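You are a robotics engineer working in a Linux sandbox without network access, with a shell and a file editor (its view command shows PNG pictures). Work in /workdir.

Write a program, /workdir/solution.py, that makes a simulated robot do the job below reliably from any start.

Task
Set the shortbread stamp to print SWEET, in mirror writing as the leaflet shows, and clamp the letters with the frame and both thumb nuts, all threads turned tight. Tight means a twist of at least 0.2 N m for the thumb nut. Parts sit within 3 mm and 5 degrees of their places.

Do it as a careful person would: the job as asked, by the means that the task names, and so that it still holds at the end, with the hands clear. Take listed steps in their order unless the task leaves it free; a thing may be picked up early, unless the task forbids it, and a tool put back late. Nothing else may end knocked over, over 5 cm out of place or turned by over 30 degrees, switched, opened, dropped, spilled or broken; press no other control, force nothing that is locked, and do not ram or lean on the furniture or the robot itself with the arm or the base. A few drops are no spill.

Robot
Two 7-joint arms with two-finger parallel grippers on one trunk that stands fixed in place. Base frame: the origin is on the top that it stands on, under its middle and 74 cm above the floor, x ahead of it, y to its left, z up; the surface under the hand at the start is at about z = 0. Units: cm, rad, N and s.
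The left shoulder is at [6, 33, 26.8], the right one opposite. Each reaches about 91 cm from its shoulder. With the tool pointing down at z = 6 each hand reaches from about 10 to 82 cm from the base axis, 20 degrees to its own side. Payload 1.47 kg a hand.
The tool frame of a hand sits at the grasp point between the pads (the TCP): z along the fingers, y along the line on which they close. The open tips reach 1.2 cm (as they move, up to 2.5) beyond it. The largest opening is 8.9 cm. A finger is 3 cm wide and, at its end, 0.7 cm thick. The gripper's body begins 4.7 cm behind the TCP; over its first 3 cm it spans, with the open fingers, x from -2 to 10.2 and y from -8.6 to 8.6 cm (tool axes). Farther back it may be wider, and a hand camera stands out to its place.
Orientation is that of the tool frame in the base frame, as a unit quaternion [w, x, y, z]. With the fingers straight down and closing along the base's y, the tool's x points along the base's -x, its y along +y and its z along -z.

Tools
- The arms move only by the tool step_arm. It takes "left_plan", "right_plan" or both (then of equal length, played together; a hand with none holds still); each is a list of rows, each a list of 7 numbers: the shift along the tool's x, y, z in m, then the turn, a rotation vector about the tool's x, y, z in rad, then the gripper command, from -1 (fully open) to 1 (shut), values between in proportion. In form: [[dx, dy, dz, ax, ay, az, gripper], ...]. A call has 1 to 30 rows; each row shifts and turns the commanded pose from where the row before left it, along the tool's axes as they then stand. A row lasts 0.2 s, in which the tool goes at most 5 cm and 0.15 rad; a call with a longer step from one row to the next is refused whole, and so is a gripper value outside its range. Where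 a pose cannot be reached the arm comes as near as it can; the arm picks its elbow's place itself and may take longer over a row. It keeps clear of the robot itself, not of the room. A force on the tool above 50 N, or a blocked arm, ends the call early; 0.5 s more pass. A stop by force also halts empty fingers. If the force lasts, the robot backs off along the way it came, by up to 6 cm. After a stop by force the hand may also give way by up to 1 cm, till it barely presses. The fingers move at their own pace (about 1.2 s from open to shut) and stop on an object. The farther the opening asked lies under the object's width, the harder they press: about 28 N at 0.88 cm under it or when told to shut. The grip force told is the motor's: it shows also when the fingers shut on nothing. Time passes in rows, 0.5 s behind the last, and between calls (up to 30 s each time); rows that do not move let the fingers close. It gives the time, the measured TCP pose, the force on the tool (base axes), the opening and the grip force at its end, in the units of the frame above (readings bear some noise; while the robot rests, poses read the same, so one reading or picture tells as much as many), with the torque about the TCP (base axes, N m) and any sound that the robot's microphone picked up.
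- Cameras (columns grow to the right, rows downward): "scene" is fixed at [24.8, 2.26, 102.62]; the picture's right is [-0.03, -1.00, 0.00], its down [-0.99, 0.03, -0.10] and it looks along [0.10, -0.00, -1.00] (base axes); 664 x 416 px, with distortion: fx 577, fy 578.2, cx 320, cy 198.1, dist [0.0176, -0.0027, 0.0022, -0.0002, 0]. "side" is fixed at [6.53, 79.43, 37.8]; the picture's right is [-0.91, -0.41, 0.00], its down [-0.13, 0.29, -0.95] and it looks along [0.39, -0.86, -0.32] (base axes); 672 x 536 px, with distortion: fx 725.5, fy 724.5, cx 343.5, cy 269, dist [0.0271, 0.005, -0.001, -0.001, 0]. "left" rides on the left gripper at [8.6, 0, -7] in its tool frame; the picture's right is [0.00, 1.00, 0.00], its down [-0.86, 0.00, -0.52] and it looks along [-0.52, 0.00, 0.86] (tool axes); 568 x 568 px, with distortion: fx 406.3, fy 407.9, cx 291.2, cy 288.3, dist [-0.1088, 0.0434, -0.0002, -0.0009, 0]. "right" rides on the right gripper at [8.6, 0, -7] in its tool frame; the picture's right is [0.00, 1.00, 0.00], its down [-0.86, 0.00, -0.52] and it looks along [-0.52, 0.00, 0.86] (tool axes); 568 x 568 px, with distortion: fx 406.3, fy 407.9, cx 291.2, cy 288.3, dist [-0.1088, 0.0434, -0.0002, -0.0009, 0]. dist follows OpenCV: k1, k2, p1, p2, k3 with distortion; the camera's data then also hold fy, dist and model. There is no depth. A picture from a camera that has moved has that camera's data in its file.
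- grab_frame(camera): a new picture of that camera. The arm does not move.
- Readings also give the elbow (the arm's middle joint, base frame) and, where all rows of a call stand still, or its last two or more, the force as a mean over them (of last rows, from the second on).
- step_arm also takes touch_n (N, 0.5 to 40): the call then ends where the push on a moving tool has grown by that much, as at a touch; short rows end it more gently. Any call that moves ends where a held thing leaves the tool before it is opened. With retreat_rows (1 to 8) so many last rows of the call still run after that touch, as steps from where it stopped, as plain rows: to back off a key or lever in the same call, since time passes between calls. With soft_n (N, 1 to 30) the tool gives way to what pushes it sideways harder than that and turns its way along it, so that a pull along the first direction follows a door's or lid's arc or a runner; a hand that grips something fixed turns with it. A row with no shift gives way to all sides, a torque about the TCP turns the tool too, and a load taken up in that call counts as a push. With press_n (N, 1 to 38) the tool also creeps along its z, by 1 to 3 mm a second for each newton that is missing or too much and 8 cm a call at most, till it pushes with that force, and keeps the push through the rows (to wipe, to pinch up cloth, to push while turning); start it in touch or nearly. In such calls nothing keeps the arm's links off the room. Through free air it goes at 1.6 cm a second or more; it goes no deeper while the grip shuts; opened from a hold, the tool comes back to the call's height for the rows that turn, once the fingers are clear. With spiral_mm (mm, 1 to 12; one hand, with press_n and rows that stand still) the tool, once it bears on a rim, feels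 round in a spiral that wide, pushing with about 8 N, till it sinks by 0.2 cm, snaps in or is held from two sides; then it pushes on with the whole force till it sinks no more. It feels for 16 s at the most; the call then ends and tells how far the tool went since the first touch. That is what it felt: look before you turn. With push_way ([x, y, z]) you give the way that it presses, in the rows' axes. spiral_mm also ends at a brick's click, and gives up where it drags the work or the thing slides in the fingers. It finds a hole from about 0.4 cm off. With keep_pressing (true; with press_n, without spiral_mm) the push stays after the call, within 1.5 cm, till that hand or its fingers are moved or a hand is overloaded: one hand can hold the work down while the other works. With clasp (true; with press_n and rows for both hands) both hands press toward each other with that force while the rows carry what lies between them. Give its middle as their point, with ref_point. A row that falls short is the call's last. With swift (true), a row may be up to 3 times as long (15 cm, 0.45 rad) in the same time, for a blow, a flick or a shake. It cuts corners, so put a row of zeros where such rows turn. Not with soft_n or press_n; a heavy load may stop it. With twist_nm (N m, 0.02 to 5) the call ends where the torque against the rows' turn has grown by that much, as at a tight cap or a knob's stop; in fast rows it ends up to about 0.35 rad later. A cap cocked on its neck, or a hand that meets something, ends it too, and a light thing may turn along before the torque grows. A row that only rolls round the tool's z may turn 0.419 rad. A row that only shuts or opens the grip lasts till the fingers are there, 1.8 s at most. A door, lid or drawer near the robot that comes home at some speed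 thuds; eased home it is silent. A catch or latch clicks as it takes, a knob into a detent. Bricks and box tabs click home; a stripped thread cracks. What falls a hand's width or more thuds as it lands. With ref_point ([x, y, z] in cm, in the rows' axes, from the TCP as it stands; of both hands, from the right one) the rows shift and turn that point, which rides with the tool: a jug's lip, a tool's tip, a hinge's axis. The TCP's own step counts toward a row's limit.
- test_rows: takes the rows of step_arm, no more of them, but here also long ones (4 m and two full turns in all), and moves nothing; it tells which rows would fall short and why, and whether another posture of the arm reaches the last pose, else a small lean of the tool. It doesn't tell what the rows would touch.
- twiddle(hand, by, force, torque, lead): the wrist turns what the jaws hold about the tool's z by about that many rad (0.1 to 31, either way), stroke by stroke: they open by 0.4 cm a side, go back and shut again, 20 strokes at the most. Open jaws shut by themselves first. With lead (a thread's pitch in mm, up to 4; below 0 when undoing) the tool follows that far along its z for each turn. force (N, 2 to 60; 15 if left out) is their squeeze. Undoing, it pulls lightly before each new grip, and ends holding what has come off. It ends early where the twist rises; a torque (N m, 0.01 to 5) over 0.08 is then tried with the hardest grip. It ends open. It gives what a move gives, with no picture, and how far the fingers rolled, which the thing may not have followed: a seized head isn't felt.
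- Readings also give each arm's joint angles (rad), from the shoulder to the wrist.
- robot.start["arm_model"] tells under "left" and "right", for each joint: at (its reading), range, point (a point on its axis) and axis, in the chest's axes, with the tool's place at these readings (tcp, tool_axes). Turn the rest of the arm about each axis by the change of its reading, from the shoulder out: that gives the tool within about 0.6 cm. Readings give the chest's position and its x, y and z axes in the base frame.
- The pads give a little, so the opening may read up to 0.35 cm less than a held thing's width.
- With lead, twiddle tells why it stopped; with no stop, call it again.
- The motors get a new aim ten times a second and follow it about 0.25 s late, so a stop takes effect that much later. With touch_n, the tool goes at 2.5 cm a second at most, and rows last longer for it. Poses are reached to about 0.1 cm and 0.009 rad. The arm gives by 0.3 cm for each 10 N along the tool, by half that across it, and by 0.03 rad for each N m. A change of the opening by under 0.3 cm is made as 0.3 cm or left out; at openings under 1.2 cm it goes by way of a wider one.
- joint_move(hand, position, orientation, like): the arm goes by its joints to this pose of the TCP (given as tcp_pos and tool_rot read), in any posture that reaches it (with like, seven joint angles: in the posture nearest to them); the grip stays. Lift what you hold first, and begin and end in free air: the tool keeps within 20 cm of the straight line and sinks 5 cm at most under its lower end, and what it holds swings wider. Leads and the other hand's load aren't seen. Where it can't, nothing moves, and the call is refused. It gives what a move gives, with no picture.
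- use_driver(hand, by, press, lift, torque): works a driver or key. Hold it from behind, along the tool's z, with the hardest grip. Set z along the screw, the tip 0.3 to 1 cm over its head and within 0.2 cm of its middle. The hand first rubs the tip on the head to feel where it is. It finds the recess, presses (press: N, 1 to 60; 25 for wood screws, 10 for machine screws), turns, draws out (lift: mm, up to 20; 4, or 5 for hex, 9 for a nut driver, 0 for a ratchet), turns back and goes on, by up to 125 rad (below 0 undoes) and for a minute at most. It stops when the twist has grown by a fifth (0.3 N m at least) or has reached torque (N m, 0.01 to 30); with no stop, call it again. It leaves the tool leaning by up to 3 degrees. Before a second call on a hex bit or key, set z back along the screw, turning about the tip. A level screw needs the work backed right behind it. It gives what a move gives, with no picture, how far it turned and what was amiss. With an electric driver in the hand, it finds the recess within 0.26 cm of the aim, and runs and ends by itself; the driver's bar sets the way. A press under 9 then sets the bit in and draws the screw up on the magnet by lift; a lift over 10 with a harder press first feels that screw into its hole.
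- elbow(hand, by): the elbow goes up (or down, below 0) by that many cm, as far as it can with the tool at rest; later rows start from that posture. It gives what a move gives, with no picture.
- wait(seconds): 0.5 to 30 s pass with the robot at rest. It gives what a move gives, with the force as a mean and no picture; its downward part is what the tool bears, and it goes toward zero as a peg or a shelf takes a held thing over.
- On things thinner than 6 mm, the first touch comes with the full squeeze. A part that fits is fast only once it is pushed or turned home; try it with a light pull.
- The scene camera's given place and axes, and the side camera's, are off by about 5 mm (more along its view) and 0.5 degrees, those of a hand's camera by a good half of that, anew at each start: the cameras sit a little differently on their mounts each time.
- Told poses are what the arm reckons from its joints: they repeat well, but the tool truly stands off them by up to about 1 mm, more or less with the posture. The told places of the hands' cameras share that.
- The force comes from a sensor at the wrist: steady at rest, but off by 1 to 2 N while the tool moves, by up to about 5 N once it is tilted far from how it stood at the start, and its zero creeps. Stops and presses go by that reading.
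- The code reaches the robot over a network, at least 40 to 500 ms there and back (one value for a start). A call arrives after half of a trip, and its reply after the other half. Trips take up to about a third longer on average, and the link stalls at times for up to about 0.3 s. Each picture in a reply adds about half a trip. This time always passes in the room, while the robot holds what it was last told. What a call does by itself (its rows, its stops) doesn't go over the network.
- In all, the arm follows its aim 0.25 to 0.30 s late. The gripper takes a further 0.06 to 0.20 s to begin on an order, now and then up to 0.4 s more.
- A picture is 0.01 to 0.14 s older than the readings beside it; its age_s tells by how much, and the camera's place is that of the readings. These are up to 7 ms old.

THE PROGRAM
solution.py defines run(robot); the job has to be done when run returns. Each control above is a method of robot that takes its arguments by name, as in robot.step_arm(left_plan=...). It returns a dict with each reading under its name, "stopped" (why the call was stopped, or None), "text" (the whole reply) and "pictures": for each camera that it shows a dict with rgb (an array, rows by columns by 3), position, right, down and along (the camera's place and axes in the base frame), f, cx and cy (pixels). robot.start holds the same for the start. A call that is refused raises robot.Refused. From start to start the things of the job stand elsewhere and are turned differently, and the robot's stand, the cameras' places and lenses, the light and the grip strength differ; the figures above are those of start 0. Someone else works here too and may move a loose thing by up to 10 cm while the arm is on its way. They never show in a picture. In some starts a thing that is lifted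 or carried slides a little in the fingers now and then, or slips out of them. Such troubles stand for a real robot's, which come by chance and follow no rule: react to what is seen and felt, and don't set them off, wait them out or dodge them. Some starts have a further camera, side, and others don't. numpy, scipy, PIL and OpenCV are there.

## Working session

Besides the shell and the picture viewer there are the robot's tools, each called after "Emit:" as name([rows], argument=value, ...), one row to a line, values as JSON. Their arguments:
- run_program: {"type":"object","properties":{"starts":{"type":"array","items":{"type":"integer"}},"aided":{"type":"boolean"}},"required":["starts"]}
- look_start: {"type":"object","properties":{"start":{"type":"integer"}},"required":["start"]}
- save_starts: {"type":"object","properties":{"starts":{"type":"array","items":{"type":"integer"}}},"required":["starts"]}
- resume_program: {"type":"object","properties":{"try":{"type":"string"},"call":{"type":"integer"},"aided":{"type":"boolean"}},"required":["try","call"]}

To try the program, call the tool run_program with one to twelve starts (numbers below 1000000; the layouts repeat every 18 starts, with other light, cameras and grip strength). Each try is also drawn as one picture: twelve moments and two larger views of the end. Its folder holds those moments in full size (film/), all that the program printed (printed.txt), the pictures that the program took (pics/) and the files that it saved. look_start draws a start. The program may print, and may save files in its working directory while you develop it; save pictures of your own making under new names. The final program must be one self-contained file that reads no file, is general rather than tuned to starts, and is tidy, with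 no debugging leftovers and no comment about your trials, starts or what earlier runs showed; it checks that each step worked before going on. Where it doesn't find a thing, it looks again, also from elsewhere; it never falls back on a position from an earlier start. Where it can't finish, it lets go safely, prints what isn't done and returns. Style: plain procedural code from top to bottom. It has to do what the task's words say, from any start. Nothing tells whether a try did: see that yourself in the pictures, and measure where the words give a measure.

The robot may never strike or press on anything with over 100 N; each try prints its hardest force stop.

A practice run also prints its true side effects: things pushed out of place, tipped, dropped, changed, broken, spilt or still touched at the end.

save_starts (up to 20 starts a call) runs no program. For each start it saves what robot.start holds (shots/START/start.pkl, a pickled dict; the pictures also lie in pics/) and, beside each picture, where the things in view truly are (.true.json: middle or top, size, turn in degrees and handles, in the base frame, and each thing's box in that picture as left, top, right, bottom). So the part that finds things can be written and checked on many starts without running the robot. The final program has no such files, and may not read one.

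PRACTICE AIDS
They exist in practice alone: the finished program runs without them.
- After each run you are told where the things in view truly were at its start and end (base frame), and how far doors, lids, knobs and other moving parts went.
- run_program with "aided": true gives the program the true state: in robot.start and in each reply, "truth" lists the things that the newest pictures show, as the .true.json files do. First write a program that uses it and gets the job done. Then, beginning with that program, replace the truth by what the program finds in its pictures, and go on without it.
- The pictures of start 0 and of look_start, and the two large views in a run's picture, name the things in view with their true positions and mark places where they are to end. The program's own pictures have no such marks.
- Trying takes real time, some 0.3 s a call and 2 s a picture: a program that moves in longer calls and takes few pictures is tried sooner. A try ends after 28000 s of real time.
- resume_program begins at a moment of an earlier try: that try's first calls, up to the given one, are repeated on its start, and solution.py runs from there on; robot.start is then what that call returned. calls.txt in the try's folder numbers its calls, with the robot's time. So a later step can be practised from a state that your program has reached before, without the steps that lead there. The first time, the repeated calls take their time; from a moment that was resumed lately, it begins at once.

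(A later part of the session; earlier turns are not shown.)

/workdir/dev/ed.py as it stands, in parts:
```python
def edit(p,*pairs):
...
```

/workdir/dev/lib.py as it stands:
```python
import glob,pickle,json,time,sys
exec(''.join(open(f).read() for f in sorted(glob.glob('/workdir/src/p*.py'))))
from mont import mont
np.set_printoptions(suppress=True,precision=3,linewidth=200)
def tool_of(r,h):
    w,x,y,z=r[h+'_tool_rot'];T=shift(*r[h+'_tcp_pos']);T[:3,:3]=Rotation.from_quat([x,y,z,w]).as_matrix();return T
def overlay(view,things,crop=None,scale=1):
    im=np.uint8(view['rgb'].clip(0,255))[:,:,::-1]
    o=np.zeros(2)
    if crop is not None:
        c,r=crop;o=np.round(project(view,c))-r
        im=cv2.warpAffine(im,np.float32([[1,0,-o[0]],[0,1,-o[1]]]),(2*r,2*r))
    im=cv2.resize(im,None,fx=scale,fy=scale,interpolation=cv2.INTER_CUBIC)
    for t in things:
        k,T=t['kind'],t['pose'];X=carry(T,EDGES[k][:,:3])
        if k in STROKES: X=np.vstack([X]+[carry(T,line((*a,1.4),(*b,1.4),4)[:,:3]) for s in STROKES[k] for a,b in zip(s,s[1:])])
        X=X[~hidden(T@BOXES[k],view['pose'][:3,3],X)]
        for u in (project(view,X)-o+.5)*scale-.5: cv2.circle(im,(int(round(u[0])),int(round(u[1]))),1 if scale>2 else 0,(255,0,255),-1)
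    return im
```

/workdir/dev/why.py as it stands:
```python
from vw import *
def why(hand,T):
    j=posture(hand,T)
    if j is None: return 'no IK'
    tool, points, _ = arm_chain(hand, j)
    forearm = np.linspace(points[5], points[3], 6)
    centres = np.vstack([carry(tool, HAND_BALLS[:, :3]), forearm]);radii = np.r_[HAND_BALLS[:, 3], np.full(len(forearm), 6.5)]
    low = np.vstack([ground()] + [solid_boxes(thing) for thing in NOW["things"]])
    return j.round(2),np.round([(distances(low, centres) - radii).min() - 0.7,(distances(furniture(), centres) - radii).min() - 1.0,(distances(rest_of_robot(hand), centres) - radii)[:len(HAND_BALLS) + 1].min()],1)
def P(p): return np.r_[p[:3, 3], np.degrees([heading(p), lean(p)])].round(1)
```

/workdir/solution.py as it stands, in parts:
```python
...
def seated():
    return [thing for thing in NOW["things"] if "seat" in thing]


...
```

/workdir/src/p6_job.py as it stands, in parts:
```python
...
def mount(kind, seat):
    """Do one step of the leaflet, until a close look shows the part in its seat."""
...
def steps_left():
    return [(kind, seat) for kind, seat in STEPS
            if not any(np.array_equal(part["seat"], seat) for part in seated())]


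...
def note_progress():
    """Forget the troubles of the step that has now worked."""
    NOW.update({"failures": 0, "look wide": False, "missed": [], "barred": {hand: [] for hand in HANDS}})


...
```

```bash
cd /workdir && cat src/p6_job.py
```

```text
# ------------------------------------------------------------------- the job

TIGHTENING_NM = 0.3   # the twist that a nut is turned with
TIGHT_NM = 0.22       # the least twist that it has to bear
NUT_LEAD_IN = 0.38    # how far a nut slips over its stud before the thread takes
NUT_OPENING = NUT_WIDTH + 0.55
WRIST_END = 2.85      # the wrist rolls this far either way


def the_block():
    if not things_of("block"):
        NOW["look wide"] = True
        raise Setback("the block is not to be seen")
    return things_of("block")[0]


def turner(block_pose, seat):
    """The hand on a stud's side of the block."""
    return "left" if (block_pose @ seat - block_pose)[1, 3] > 0 else "right"


def nut_tool(point, yaw):
    """The tool pose for turning a nut whose middle is at this point."""
    return hand_down(*point, yaw) @ shift(z=0.25 - finger_reach(NUT_WIDTH))


def wrist_angle(hand, joints):
    """The angle of the last joint, counted the way that a nut is tightened."""
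    model = NOW["arms"][hand]
    return joints[6] * np.sign(np.dot(model["axis"][6], model["tool_axes"][2]))


def wound_back(hand, pose, grasp):
    """The turn of a nut's pose at which the wrist has the longest way to go."""
    rated = []
    for twin in twins("nut"):
        joints = posture(hand, tool_for(pose @ twin, grasp))
        angle = np.pi if joints is None else wrist_angle(hand, joints)
        rated.append((-angle if angle > -WRIST_END else -np.pi, twin))
    return best_first(rated)[0][1]


def roll_left(hand):
    """How far the wrist can still roll the way that a nut is tightened."""
    return WRIST_END - wrist_angle(hand, reading(hand, "joint angles"))


def holding_tool(block, pose, seat):
    """Where the other hand can hold the block, leaning away from a stud; or None."""
    far_end = pose @ turn(z=0 if seat[0, 3] > 0 else np.pi)
    mounted = [block] + seated() + [part for kind in (*WORD, "frame") for part in things_of(kind)]
    for depth, x, pitch in itertools.product((1.0, 0.35), (7.8, 9.0, 6.8), (-0.5, -0.35)):
        tool = far_end @ hand_down(-x, 0, -depth, 0, pitch) @ shift(z=-finger_reach(5.0))
        if (finger_space(tool, 5.0 + OPENING, mounted) > 0.15
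                and reaches(OTHER[turner(pose, seat)], tool)):
            return tool
    return None


def workable(block, pose):
    """Whether every step can be done with the block at this pose."""
    if pose[1, 0] > 0:
        pose = pose @ turn(z=np.pi)
    if lean(pose) > 0.025 or pose[1, 0] > -0.85 or not firm_under("block", pose):
        return False
    for kind, seat in STEPS:
        if kind != "nut":
            tool = tool_for(pose @ seat, mounting_grasps(kind)[0])
            if not any(feasible(hand, tool) for hand in HANDS):
                return False
        else:
            # The wrist rolls a little less than a full turn.
            turns = [feasible(turner(pose, seat), nut_tool((pose @ seat)[:3, 3], yaw)) for yaw in angles(8)]
            if sum(turns) < 7 or holding_tool(block, pose, seat) is None:
                return False
    return True


def check_letters(views):
    """Count a letter as loose again unless these views show it standing in its pocket."""
    if any(part["kind"] == "frame" for part in seated()):
        return
    for part in seated():
        kind, place = part["kind"], part["pose"]
        patches = [cut_out(view, COLOUR[kind], place[:3, 3], all_but(part)) for view in views]
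        pose = fit_colour(patches, kind, place, ANY_WAY)
        if misfit(patches, kind, pose) > 0.3 or not in_seat(kind, offset(place, pose)):
            del part["seat"]


def lay_block():
    """See to it that the block lies flat where both hands can work on it."""
    for frame in things_of("frame"):
        if "seat" not in frame and over(the_block(), frame["pose"][:3, 3], 1.5):
            refit(inspect_plate(frame), the_block())
            relay(frame)
            raise Setback("the frame hid the block")
    for _ in range(4):
        block = the_block()
        check_letters(inspect_plate(block))
        if workable(block, block["pose"]):
            yaw = heading(block["pose"])
            if not seated():
                yaw = yaw % np.pi - np.pi
            set_pose(block, resting("block", shift(*block["pose"][:3, 3]) @ turn(z=yaw)))
            return
        relay(block, lambda pose: workable(block, pose))
    raise Setback("the block does not come to lie as it should")


def direct_way(thing, pose, seat):
    """A hand, a grasp and a twin of the pose with which a part goes straight to its seat; or None."""
    kind, block = thing["kind"], the_block()
    hands = [turner(block["pose"], seat)] if kind == "nut" else hands_for(pose[:3, 3])
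    for hand, grasp in itertools.product(hands, mounting_grasps(kind)):
        place = block["pose"] @ seat
        there = tool_for(place @ wound_back(hand, place, grasp) if kind == "nut" else place, grasp)
        room = min(room_for(thing, place, grasp), finger_space(there, grasp["width"], [thing]))
        if not reaches(hand, there) or (kind in STROKES and room < 0.1):
            continue
        rated = []
        for twin in twins(kind):
            tool, room = tool_for(pose @ twin, grasp), room_for(thing, pose @ twin, grasp)
            if room > 0.2 and can_take(hand, tool):
                roll = abs(posture(hand, tool)[6] - posture(hand, there)[6])
                rated.append((0.05 * roll - min(room, 0.8), pose @ twin))
        if rated:
            return hand, grasp, min(rated, key=lambda option: option[0])[1]
    return None


def line_up(hand, seat, rise):
    """Bring the held part near its seat and see both in one picture.

    rise is the height over the seat at which it may first touch. Gives the tool pose
    that seats it.
    """
    block, held = the_block(), NOW["held"][hand]
    # The frame would hide the block, so it waits on the robot's side of it.
    aside = -5.0 * np.sign(block["pose"][0, 1]) if held["kind"] == "frame" else 0.0
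    wait = 2.2 if held["kind"] in STROKES else 1.5
    travel(hand, tool_for(block["pose"] @ shift(0, aside, rise + wait) @ seat, held))
    view = look(hand)
    slid, swung = check_hold(hand, view)
    if not track([view], block):
        raise Setback("the block is not where it was")
    tool = tool_for(block["pose"] @ seat, held)
    if slid > 0.7 or swung > 0.2:
        raise Setback(f"the {name_of(held['kind'])} has slid in the fingers")
    if held["kind"] in STROKES and finger_space(tool, held["width"]) < 0.05:
        raise Setback("something is in the way on the block")
    glide(hand, shift(z=rise + wait) @ tool, 1.0)
    return tool


def feel_in(hand, tool, rise, play_cm):
    """Lower a part to its seat; where it meets a rim, feel for the opening. Tells whether it is in."""
    if glide(hand, shift(z=rise + 0.4) @ tool, 0.3, touch_n=2.5):
        glide(hand, shift(z=-0.5) @ tool, 0.1, touch_n=2)
    for search in ({}, {"spiral_mm": 3}, {"spiral_mm": 5}, {"spiral_mm": 5}):
        height = (tool_pose(hand) - tool)[2, 3]
        if height < play_cm or height > rise + 0.8:
            break
        play(hand, [np.zeros(6)] * (1 if search else 14), press_n=7, push_way=(-tool[2, :3]).tolist(),
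             **search)
    miss = (tool_pose(hand) - tool)[:3, 3]
    return -0.45 < miss[2] < play_cm and length(miss[:2]) < 1.2


def insert(hand, seat):
    """Put the held part on the block; a nut gets its first half turn."""
    held, block = NOW["held"][hand], the_block()
    if held["kind"] == "nut":
        seat = shift(seat[0, 3], 0, STUD_HEIGHT - NUT_LEAD_IN + NUT_HALF)
        seat = seat @ wound_back(hand, block["pose"] @ seat, held)
        rise, play_cm = NUT_LEAD_IN, 0.2
    else:
        rise, play_cm = (POCKET_DEPTH, 0.45) if held["kind"] in STROKES else (2.0, 0.6)
    tool = line_up(hand, seat, rise)
    if not feel_in(hand, tool, rise, play_cm):
        raise Setback(f"the {name_of(held['kind'])} did not find its seat")
    if held["kind"] == "nut":
        down = -held["pose"][:3, 2]
        play(hand, [np.r_[0, 0, 0, 0.14 * down]] * int(np.clip(roll_left(hand) / 0.14, 1, 26)),
             press_n=4, push_way=down.tolist(), ref_point=held["pose"][:3, 3].tolist())
    # Feeling for the seat may have drawn the block along.
    drawn = (tool_pose(hand) @ held["pose"] - block["pose"] @ seat)[:2, 3]
    if length(drawn) > 0.15:
        set_pose(block, shift(*drawn) @ block["pose"])
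    release(hand, block["pose"] @ seat)


def roll(hand, by, stride, **options):
    """Roll the tool about its axis, stride rad a row. Tells whether it went all the way."""
    goal, count = NOW["aim"][hand] @ turn(z=by), int(abs(by) / stride) + 1
    there = play(hand, [np.array([0, 0, 0, 0, 0, by / count])] * count, **options)
    settle()
    NOW["aim"][hand] = goal if there else tool_pose(hand)
    return there


def bears_twist(hand, free):
    """Turn on in small steps. Tells whether the wrist, at rest, feels the twist of a tight nut."""
    for _ in range(30):
        glide(hand, NOW["aim"][hand] @ turn(z=0.025))
        if reading(hand, "ft_torque")[2] - free > TIGHT_NM:
            return True
    return False


def screw_down(hand, lowest):
    """Turn the nut between the fingers, stroke by stroke. Tells whether it has come tight.

    The tool follows it down, but not below the given height.
    """
    height, snug = NOW["aim"][hand][2, 3], False
    for _ in range(12):
        roll(hand, roll_left(hand) - 2 * WRIST_END, 0.4)
        glide(hand, shift(z=height - NOW["aim"][hand][2, 3]) @ NOW["aim"][hand])
        free = reading(hand, "ft_torque")[2]
        if abs(grip(hand, NUT_WIDTH - SQUEEZE) - NUT_WIDTH) > 0.3:
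            raise Setback("the fingers did not shut on the nut as they should")
        if snug:
            roll(hand, 1.5, 0.06, twist_nm=TIGHTENING_NM)
            if bears_twist(hand, free):
                return True
        snug = not roll(hand, roll_left(hand), 0.25, twist_nm=0.1)
        height = max(lowest, height - THREAD_PITCH * (2 * WRIST_END - roll_left(hand)) / (2 * np.pi))
        grip(hand, NUT_OPENING)
    return False


def tighten(nut, seat):
    """Screw a nut on its stud down while the other hand holds the block. Tells whether it is tight."""
    block = the_block()
    hand = turner(block["pose"], seat)
    helper, holding = OTHER[hand], holding_tool(block, block["pose"], seat)
    if holding is None:
        raise Setback("there is no room to hold the block")
    home = (block["pose"] @ seat)[:3, 3]
    nut["pose"] = shift(*home[:2], np.clip(nut["pose"][2, 3], home[2], home[2] + 0.65))
    yaw = heading(wound_back(hand, shift(*home), mounting_grasps("nut")[0]))
    hover_over(hand, nut_tool(nut["pose"][:3, 3], yaw), NUT_OPENING)
    grip(helper, 5.0 + OPENING)
    travel(helper, raised(holding, HOVER))
    reach_round(helper, holding)
    if abs(grip(helper, 5.0 - SQUEEZE) - 5.0) > 0.35:
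        raise Setback("the fingers did not shut on the block as they should")
    sight(hand, nut)
    reach_round(hand, nut_tool(nut["pose"][:3, 3], yaw))
    tight = screw_down(hand, nut_tool(home, yaw)[2, 3] + 0.05)
    nut["pose"] = shift(*home)
    for each, gap in ((hand, NUT_OPENING), (helper, 5.0 + OPENING)):
        grip(each, gap)
        glide(each, raised(NOW["aim"][each], HOVER), 0.7)
    park(helper)
    return tight


def in_seat(kind, miss):
    """Whether a part that is seen this far off its seat is in it; a nut only has to be on its stud."""
    if kind == "nut":
        return length(miss[:2]) < 0.6 and length(miss[3:5]) < 0.4
    if kind == "frame":
        return (np.abs(miss) < (0.3, 0.3, 0.55, 0.15, 0.03, 0.03)).all()
    return length(miss[:2]) < 0.3 and abs(miss[2]) < 0.42 and length(miss[3:]) < 0.15


def bring(thing, seat):
    """Put a part on its seat or, where no hand can do that at once, to where one can."""
    upright = lean(thing["pose"]) < 0.03 and thing.get("level", True)
    way = direct_way(thing, thing["pose"], seat) if upright else None
    if way is None:
        relay(thing, lambda pose: direct_way(thing, pose, seat) is not None)
    else:
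        hand, grasp, thing["pose"] = way
        take(hand, thing, grasp)
        insert(hand, seat)


def go_back_to(seat):
    """Take out the letters that follow an inner pocket; the fingers need one side of it free."""
    for part in sorted(seated(), key=lambda part: part["seat"][0, 3]):
        if part["seat"][0, 3] < seat[0, 3] < POCKET_X[0]:
            del part["seat"]
            relay(part)


def mount(kind, seat):
    """Do one step of the leaflet, until a close look shows the part in its seat."""
    tight = False
    for _ in range(7):
        thing = find(kind, (the_block()["pose"] @ seat)[:3, 3])
        place = the_block()["pose"] @ seat
        miss = min((offset(place, thing["pose"] @ twin) for twin in twins(kind)),
                   key=lambda miss: abs(miss[5]))
        if not in_seat(kind, miss):
            if kind in STROKES and (NOW["failures"] > 1 or not over(the_block(), thing["pose"][:3, 3])):
                go_back_to(seat)
            bring(thing, seat)
        elif kind == "nut" and (not tight or miss[2] > 0.25):
            tight = tighten(thing, seat)
        else:
            thing.update(pose=place, seat=seat)
            return
    raise Setback(f"the {name_of(kind)} does not go into its seat")


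def steps_left():
    return [(kind, seat) for kind, seat in STEPS
            if not any(np.array_equal(part["seat"], seat) for part in seated())]


def clear_hands():
    """Free both hands: open and lift the empty ones, and put aside what the others hold."""
    for hand in HANDS:
        if corners(load_boxes(hand, NOW["aim"][hand]))[..., 2].min() < 6:
            if not NOW["held"][hand]:
                grip(hand, min(WIDEST, max(NOW["gap"][hand], float(reading(hand, "finger_gap")) + 0.6)))
            glide(hand, raised(NOW["aim"][hand], HOVER + 1), 0.7)
    for hand in sorted(HANDS, key=lambda hand: NOW["held"][hand] is not None):
        if NOW["held"][hand]:
            put_aside(hand)
        park(hand)


def let_go():
    """As a last resort, lower what is held until it bears on something and leave it there."""
    for hand in HANDS:
        if NOW["held"][hand]:
            NOW["held"][hand] = None
            glide(hand, shift(z=2 - NOW["aim"][hand][2, 3]) @ NOW["aim"][hand], 0.3, touch_n=3)
            grip(hand, float(reading(hand, "finger_gap")) + OPENING)
            glide(hand, raised(NOW["aim"][hand], 10))


def note_progress():
    """Forget the troubles of the step that has now worked."""
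    NOW.update({"failures": 0, "look wide": False, "missed": [], "barred": {hand: [] for hand in HANDS}})


def begin(robot):
    """Take in what the start tells about the arms and their cameras."""
    start = robot.start
    chest = shift(*start["chest position"])
    chest[:3, :3] = np.transpose(start["chest axes"])
    NOW.update({"robot": robot, "reply": start, "arms": start["arm_model"], "chest": chest,
                "things": [], "held": dict.fromkeys(HANDS), "gap": dict.fromkeys(HANDS, WIDEST),
                "aim": {}, "told mount": {}, "mount": {}, "mount fit": dict.fromkeys(HANDS, 0.6),
                "cast": {}, "setbacks": 0,
                # Until it is found, the board is thought of as far out of the way.
                "board": shift(300) @ turn(z=-np.pi / 2), "board found": False})
    note_progress()
    for hand in HANDS:
        picture = start["pictures"][hand]
        NOW["aim"][hand] = tool_pose(hand)
        NOW["mount"][hand] = NOW["told mount"][hand] = inverse(tool_pose(hand)) @ told_pose(picture)
        NOW["cast"][hand] = colour_cast(picture)
        refine_mount(hand, picture)


def run(robot):
    begin(robot)
    # "failures" counts the setbacks since the last step that worked.
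    while steps_left() and NOW["failures"] < 12 and NOW["setbacks"] < 40:
        try:
            clear_hands()
            survey()
            lay_block()
            while steps_left():
                mount(*steps_left()[0])
                note_progress()
        except (Setback, robot.Refused) as trouble:
            print(f"Looking again: {trouble}.")
            NOW["failures"] += 1
            NOW["setbacks"] += 1
    try:
        clear_hands()
    except (Setback, robot.Refused):
        let_go()
    if steps_left():
        print("Not done: " + ", ".join(name_of(kind) for kind, _ in steps_left()) + ".")
    else:
        print("The stamp is set to print SWEET; the frame is on and both nuts are tight.")
```

```bash
cd /workdir && sed -n 1,125p src/p4_finding.py; cat dev/ed.py; cat dev/mk.sh
```

```text
# ------------------------------------------------------------------- finding

MAP_STEP = 0.25
MAP = np.stack(np.meshgrid(np.arange(0, 85, MAP_STEP), np.arange(-85, 85, MAP_STEP)), axis=-1)


def edge_map(views, images, z):
    """The direction of edges at height z as seen from above, as doubled angles."""
    total, count = np.zeros(MAP.shape, np.float32), np.full(MAP.shape[:2], 0.01, np.float32)
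    for view, image in zip(views, images):
        pixels = project(view, np.dstack([MAP, np.full(count.shape, z)]))
        seen = cv2.erode(read(view["free"], pixels), np.ones((5, 5)))
        flat = np.atleast_3d(read(cv2.GaussianBlur(image, (0, 0), 0.8), pixels))
        dy, dx = np.gradient(flat, axis=(0, 1))
        doubled = np.dstack([(dy * dy - dx * dx).sum(axis=2), -2 * (dx * dy).sum(axis=2)])
        total += doubled * (seen / (length(doubled) + 0.015))[..., None]
        count += seen
    return total / count[..., None]


def likely_places(field, edges, z, count):
    """The level poses at which these edges match an edge map best."""
    middle = int(length(edges[:, :2]).max() / MAP_STEP) + 4
    field = np.pad(field, ((middle, middle), (middle, middle), (0, 0)))
    matches = []
    for yaw in np.arange(-np.pi, 0, 2 / middle):
        turned = turn(z=yaw)
        columns, rows = np.int32(np.round(carry(turned, edges[:, :3])[:, :2] / MAP_STEP)).T + middle
        x, y, _ = carry(turned, edges[:, 3:6]).T
        pattern = np.zeros((2 * middle + 1, 2 * middle + 1, 2), np.float32)
        pattern[rows, columns] = np.c_[x * x - y * y, 2 * x * y]
        match = cv2.matchTemplate(field, cv2.GaussianBlur(pattern, (0, 0), 0.8), cv2.TM_CCORR)
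        _, best, _, (column, row) = cv2.minMaxLoc(match)
        matches.append((best, shift(*MAP[row, column], z) @ turned))
    places = []
    for _, pose in sorted(matches, key=lambda match: -match[0]):
        if len(places) < count and all(length((pose - other)[:2, 3]) > 0.6 for other in places):
            places.append(pose)
    return places


def find_board(views):
    """Find the teal board; the leaflet stands at its far edge."""
    field = edge_map(views, [view["masks"]["teal"] for view in views], BOARD_TOP)
    pose = likely_places(field, EDGES["board"], BOARD_TOP, 1)[0]
    inside = carry(pose, rim(32, 7, 0, 1.0)[:, :3])
    teal = np.max([read(view["masks"]["teal"], project(view, inside)) for view in views], axis=0)
    if teal.mean() < 0.5:
        raise Setback("the work board is not to be seen")
    NOW["board"] = fit_edges(views, EDGES["board"], (), pose,
                             (0.5, 0.5, 1e-3, 1e-5, 1e-5, 0.02), (6, 4, 4))[0]


def without_leaflet(view):
    """The same view, but for the leaflet's drawings of all the parts."""
    return dict(view, free=view["free"] * (1 - covered(view, NOW["board"] @ DRAWINGS, 0)))


def seated():
    return [thing for thing in NOW["things"] if "seat" in thing]


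def shape_of(kind):
    """Edges and boxes of a thing; the block's include those of all that is seated on it."""
    parts = seated() if kind == "block" else []
    edges, boxes = EDGES[kind], BOXES[kind]
    for part in parts:
        if part["kind"] == "frame":
            edges = np.vstack([edges[edges[:, 2] > 0], moved_edges(part["seat"], EDGES["frame"])])
        elif part["kind"] in STROKES:
            in_pocket = (np.abs(edges[:, :2] - part["seat"][:2, 3]) < (0.9, 1.3)).all(axis=1)
            edges = np.vstack([edges[~in_pocket], moved_edges(part["seat"], rim(0.78, 0.88, BODY_TOP, 0.4))])
        boxes = np.vstack([boxes, solid_boxes(dict(part, pose=part["seat"]))])
    return edges, boxes


def set_pose(thing, pose):
    """Note a thing's pose; what is seated on the block goes along with it."""
    thing["pose"] = pose
    if thing["kind"] == "block":
        for part in seated():
            part["pose"] = pose @ part["seat"]


def fit_plate(views, kind, pose, blockers=()):
    """Fit the block or the frame from a rough pose. It counts as level unless a slant fits much better."""
    edges, boxes = shape_of(kind)
    slants = [turn(x, y) for x, y in ((0, 0), (0.3, 0), (-0.3, 0), (0, 0.15), (0, -0.15))]
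    if kind == "frame" and (len(views) > 1 or NOW["look wide"]):
        slants += [shift(0, y, z) @ turn(x=angle) for y in np.linspace(-1.5, 1.5, 5)
                   for z in (-1, 0, 1) for angle in np.linspace(-1.5, 1.5, 11)]
    starts = [(levelled(pose), 1e-4)] + [(pose @ slant, 0.1) for slant in slants]
    fits = [fit_edges(views, edges, boxes, start, (0.5, 0.5, 0.5, tilt, tilt, 0.1),
                      (7, 5, 4, 3, 3, 2, 2), blockers) for start, tilt in starts]
    # Seen edge on, all of a plate's edges would fit one and the same line.
    eyes = np.array([carry(inverse(fit[0]), views[0]["pose"][:3, 3]) for fit in fits])
    merits = [fit[2] for fit in fits] * np.where(eyes[:, 2] > 0.2 * length(eyes), 1, 0.6)
    merits[:2] *= 1.12, 1.03
    return fits[merits.argmax()]


def find_plate(views, kind):
    """Search the views for the block or the frame. Gives its pose, or None."""
    views = [without_leaflet(view) for view in views]
    images = [np.log(view["rgb"] + 15) for view in views]
    edges = shape_of(kind)[0]
    best, most = None, 0.5 * len(edges)
    for z in (3.2, 2.4) if kind == "block" else (2.5, 1.0, 4.5):
        for pose in likely_places(edge_map(views, images, z), edges, z, 3):
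            points = carry(pose, edges[:, :3])
            view = max(views, key=lambda view: read(view["free"], project(view, points)).mean()
                       - 0.01 * length((view["pose"] - pose)[:3, 3]))
            pose, _, good = fit_plate([view], kind, pose)
            in_the_open = distances(furniture(), pose[None, :3, 3]).min() > 1
            if good > most and in_the_open and colour_share(view, kind, pose) > 0.5:
                best, most = pose, good
        if most > 0.75 * len(edges):
            break
    return best


def colour_share(view, kind, pose):
    """How much of a plate's top shows its own colour: the frame is grey, the bare block wooden."""
def edit(p,*pairs):
    p='/workdir/'+p;s=open(p).read()
    for pr in pairs:
        if len(pr)==2:
            assert s.count(pr[0])==1,(p,pr[0],s.count(pr[0])); s=s.replace(*pr)
        else:
            a=s.index(pr[0]);b=s.index(pr[1],a) if pr[1] else len(s); s=s[:a]+pr[2]+s[b:]
    open(p,'w').write(s)
cd /workdir; cat src/p*.py dev/dbg.py > solution.py; python -m py_compile solution.py
```

```bash
cd /workdir && cat dev/vw.py; cat dev/t46.py; cat dev/dbg.py; ls runs | tail -20; df -h /workdir | tail -1
```

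```text
from lib import *
def load(run):
    f=min(glob.glob(f'/workdir/runs/{run}*/log.pkl'),key=len);d=pickle.load(open(f,'rb'));NOW.update(d['now'])
    for l in d['log']:
        if l['picture']['rgb'].ndim<3: l['picture']['rgb']=cv2.imdecode(l['picture']['rgb'],1)
    return d['log']
def V(l):
    NOW['reply']=l['reply'];return hand_view(l['hand'],l['picture'])
def allthings(l,v):
    return l.get('things',[])+[dict(t,pose=v['tool']@t['pose']) for h,t in l.get('held',{}).items() if t and h==l['hand']]
"""Replay close looks and compare with the truth."""
from why import *
import lib
G=vars(lib)
only_block=len(sys.argv)>2 and sys.argv[2]=='b'
errs=[]
for run in sys.argv[1].split(','):
    L=load('026_start'+run if len(run)==3 else run);note_progress();NOW['failures']=1;i=0
    while i<len(L)-1:
        l=L[i]
        if not(l['tag'].endswith('/inspect') and L[i+1]['tag']==l['tag']): i+=1;continue
        if len(sys.argv)>3 and str(i) not in sys.argv[3:]: i+=2;continue
        NOW['things']=[dict(t) for t in l['things']];NOW['held']=l['held'];vs=[V(l),V(L[i+1])]
        mid=shift(*(vs[0]['tool'][:3,3]+vs[1]['tool'][:3,3])/2);mid[:3,:3]=vs[0]['tool'][:3,:3]
        point=(mid@shift(8.6-.39*19,0,.92*19-7))[:3,3]
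        if only_block and not over(the_block(),point): i+=2;continue
        G['look_at']=lambda *a:vs
        for t in inspect(point):
            name='thumb' if t['kind']=='nut' else COLOUR[t['kind']]
            tr=[x for x in L[i+1]['truth']+l['truth'] if x['name'].startswith(name)]
            if not tr: print(run,i,t['kind'],'no truth');continue
            x=min(tr,key=lambda x:length(x['centre']-t['pose'][:3,3]));e=length(x['centre']-t['pose'][:3,3]);dt=abs(np.degrees(lean(t['pose']))-x['tilt'])
            if t['kind']=='nut': dt=min(dt,abs(180-dt))
            errs.append((e,dt,t['misfit']))
            if e>.35 or dt>6 or 5<x['tilt']<80: print(run,i,t['kind'],P(t['pose']),x['centre'],x['yaw'],x['tilt'],round(e,2),round(t['misfit'],2),flush=True)
        i+=2
print(len(errs),np.mean(errs,0),np.percentile(errs,90,axis=0))


# ---- development only
import pickle, time
np.set_printoptions(suppress=True, precision=2, linewidth=200)
LOG = []
OUT = open("trace.txt", "w")
def say(*a): print(NOW["reply"].get("clock"), *a, file=OUT, flush=True)
def D(o): return o * (1, 1, 1, 57.3, 57.3, 57.3)
def P(p): return None if p is None else np.r_[p[:3, 3], np.degrees([heading(p), lean(p)])]
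STACK = []
def spy(name, after=None, before=None):
    f = globals()[name]
    def g(*a, **k):
        STACK.append(name); b = before(*a, **k) if before else None
        try: r = f(*a, **k)
        except Setback as e:
            if not getattr(e, "said", 0): say("SETBACK", "/".join(STACK), e); e.said = 1
            raise
        finally: STACK.pop()
        if after: say(name, *after(r, b, *a, **k))
        return r
    globals()[name] = g
_hand_view = hand_view
def hand_view(hand, picture):
    v = _hand_view(hand, picture)
    LOG.append(dict(hand=hand, picture=picture, reply={k: x for k, x in NOW["reply"].items() if k != "pictures"}, truth=NOW.get("truth"), tag="/".join(STACK),
                    things=[dict(x) for x in NOW["things"]], held={h: x and dict(x) for h, x in NOW["held"].items()}))
    return v
def TH(ts): return "; ".join(f"{t['kind']} {P(t['pose']).round(1)} {t.get('misfit', 0):.2f}" for t in ts).replace("  ", " ").replace("  ", " ")
def IX(): return f"#{len(LOG) - 1}"
spy("survey", lambda r, b: (IX(), TH([t for t in NOW["things"] if "seat" not in t])))
spy("find", lambda r, b, k, n: (IX(), TH([r]), r.get("level"), (r["pose"][:3, 3] - n) if length(r["pose"][:3, 3] - n) < 2 else ""))
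spy("inspect_plate", lambda r, b, p: (IX(), p["kind"], P(p["pose"])))
spy("sight", lambda r, b, h, t: (IX(), D(offset(b, t["pose"]))), lambda h, t: t["pose"])
spy("track", lambda r, b, v, t: (IX(), bool(r), round(r, 2), D(offset(b, t["pose"]))), lambda v, t: t["pose"])
spy("check_hold", lambda r, b, h, v: (IX(), D(offset(b, NOW["held"][h]["pose"]))), lambda h, v: NOW["held"][h]["pose"])
spy("take", lambda r, b, h, t, g: (h, t["kind"], "gap", reading(h, "finger_gap"), reading(h, "grasp_force"), g["pose"][:3, 3], "q7", reading(h, "joint angles")[6]))
spy("put_down", lambda r, b, h, p: (h, P(p)))
spy("feel_in", lambda r, b, h, t, *a: (r, D(offset(t, tool_pose(h)))))
spy("roll", lambda r, b, h, by, *a, **k: (r, round(by, 2), tool_pose(h)[:3, 3], reading(h, "wrist_force"), reading(h, "ft_torque")[2], reading(h, "joint angles")[6], reading(h, "finger_gap"), reading(h, "grasp_force")))
for n in ("relay", "put_aside", "line_up", "insert", "tighten", "inspect", "clear_hands", "lay_block", "reach_round", "park"): spy(n)
spy("draw_clear", lambda r, b, t, s: (r, t["kind"], P(t["pose"]), [P(tool_pose(h))[:3] for h in HANDS]))
spy("go_back_to")
_in_seat = in_seat
def in_seat(kind, miss):
    r = _in_seat(kind, miss)
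    if STACK[-1:] == ["check_letters"]: say("   letter", kind, r, D(miss))
    return r
spy("check_letters", lambda r, b, v: (IX(), b, len(seated())), lambda v: len(seated()))
TW = []
spy("bears_twist", lambda r, b, h, f: (r, f, *TW), lambda h, f: TW.clear())
T_MAX, F_MAX = 2500, 7
class Enough(Exception): pass
class Spy:
    def __init__(s, r): s.r = r; s.start = r.start; s.Refused = r.Refused
    def __getattr__(s, name):
        def call(**kw):
            if NOW["failures"] >= F_MAX or NOW["reply"].get("clock", 0) > T_MAX + s.start.get("clock", 0): raise Enough()
            try: out = getattr(s.r, name)(**kw)
            except s.Refused as e:
                say("   REFUSED", name, e); raise
            if STACK[-1:] == ["bears_twist"]: TW.append(out[list(kw)[0][:-4] + "ft_torque"][2])
            if out.get("truth"): NOW["truth"] = out["truth"]
            extra = " | ".join(l for l in out["text"].split("\n") if not l.startswith(("clock", "left_", "right_", "chest", "left joints", "right joints", "taken")))
            extra = extra.replace("the force on the tool changed by as much as was asked; the commanded pose now lies on the row's line, as far along as the tool got", "touch").replace("; the commanded pose is now the measured one", "")
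            if kw.get("press_n") and not kw.get("spiral_mm"): extra += " pressed"
            if extra and not (extra.endswith("touch") and STACK[-1:] in (["feel_in"], ["put_down"])) and not (STACK[-1:] == ["roll"] and "torque grew" in extra): say("   >", STACK[-1:], name, extra[:300])
            return out
        return call
_begin = begin
def begin(robot):
    if not robot.start["clock"]: return _begin(robot)
    NOW.update(pickle.load(open("/workdir/dev/resume.pkl", "rb")), robot=robot, reply=robot.start, failures=0)
    NOW["aim"] = {h: tool_pose(h) for h in HANDS}
    NOW["gap"] = {h: NOW["held"][h]["width"] - 1 if NOW["held"][h] else float(reading(h, "finger_gap")) for h in HANDS}
    note_progress(); NOW["failures"] = 1
    if RESUME: exec(RESUME, globals())
RESUME = ""
_run = run
def run(robot):
    t0 = time.time()
    try: _run(Spy(robot))
    except Enough: print("dev: enough")
    finally:
        say("real", round(time.time() - t0), "cpu", round(time.process_time()))
        for l in LOG: l["picture"] = dict(l["picture"], rgb=cv2.imencode(".jpg", l["picture"]["rgb"], [1, 99, cv2.IMWRITE_JPEG_SAMPLING_FACTOR, 0x111111])[1])
        pickle.dump(dict(log=LOG, now={k: v for k, v in NOW.items() if k not in ("robot", "reply")}), open("log.pkl", "wb"))
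023_start730
023_start732
023_start733
023_start735
023_start737
024_start729
025_start738
025_start740
025_start742
025_start744
025_start747
025_start749
025_start752
025_start754
026_start749
026_start752
026_start757
026_start759
026_start763
026_start764
/dev/vda        252G  2.4G   79G   3% /
```

```bash
cd /workdir/dev && python - <<'E'
from ed import edit
edit('src/p6_job.py',
('''    # "failures" counts the setbacks since the last step that worked.
''','''    # "failures" counts the setbacks since the job last got further than before.
    furthest = 0
'''),
('''                mount(*steps_left()[0])
                note_progress()
''','''                mount(*steps_left()[0])
                if len(seated()) > furthest:
                    furthest = len(seated())
                    note_progress()
'''))
E
cd /workdir && cat src/p*.py > solution.py && python -m py_compile solution.py && awk 'length>110{print FILENAME": "FNR": "length}' src/*.py; wc solution.py; cp -r src dev/src_027
```

```text
 2185 12669 97374 solution.py
```

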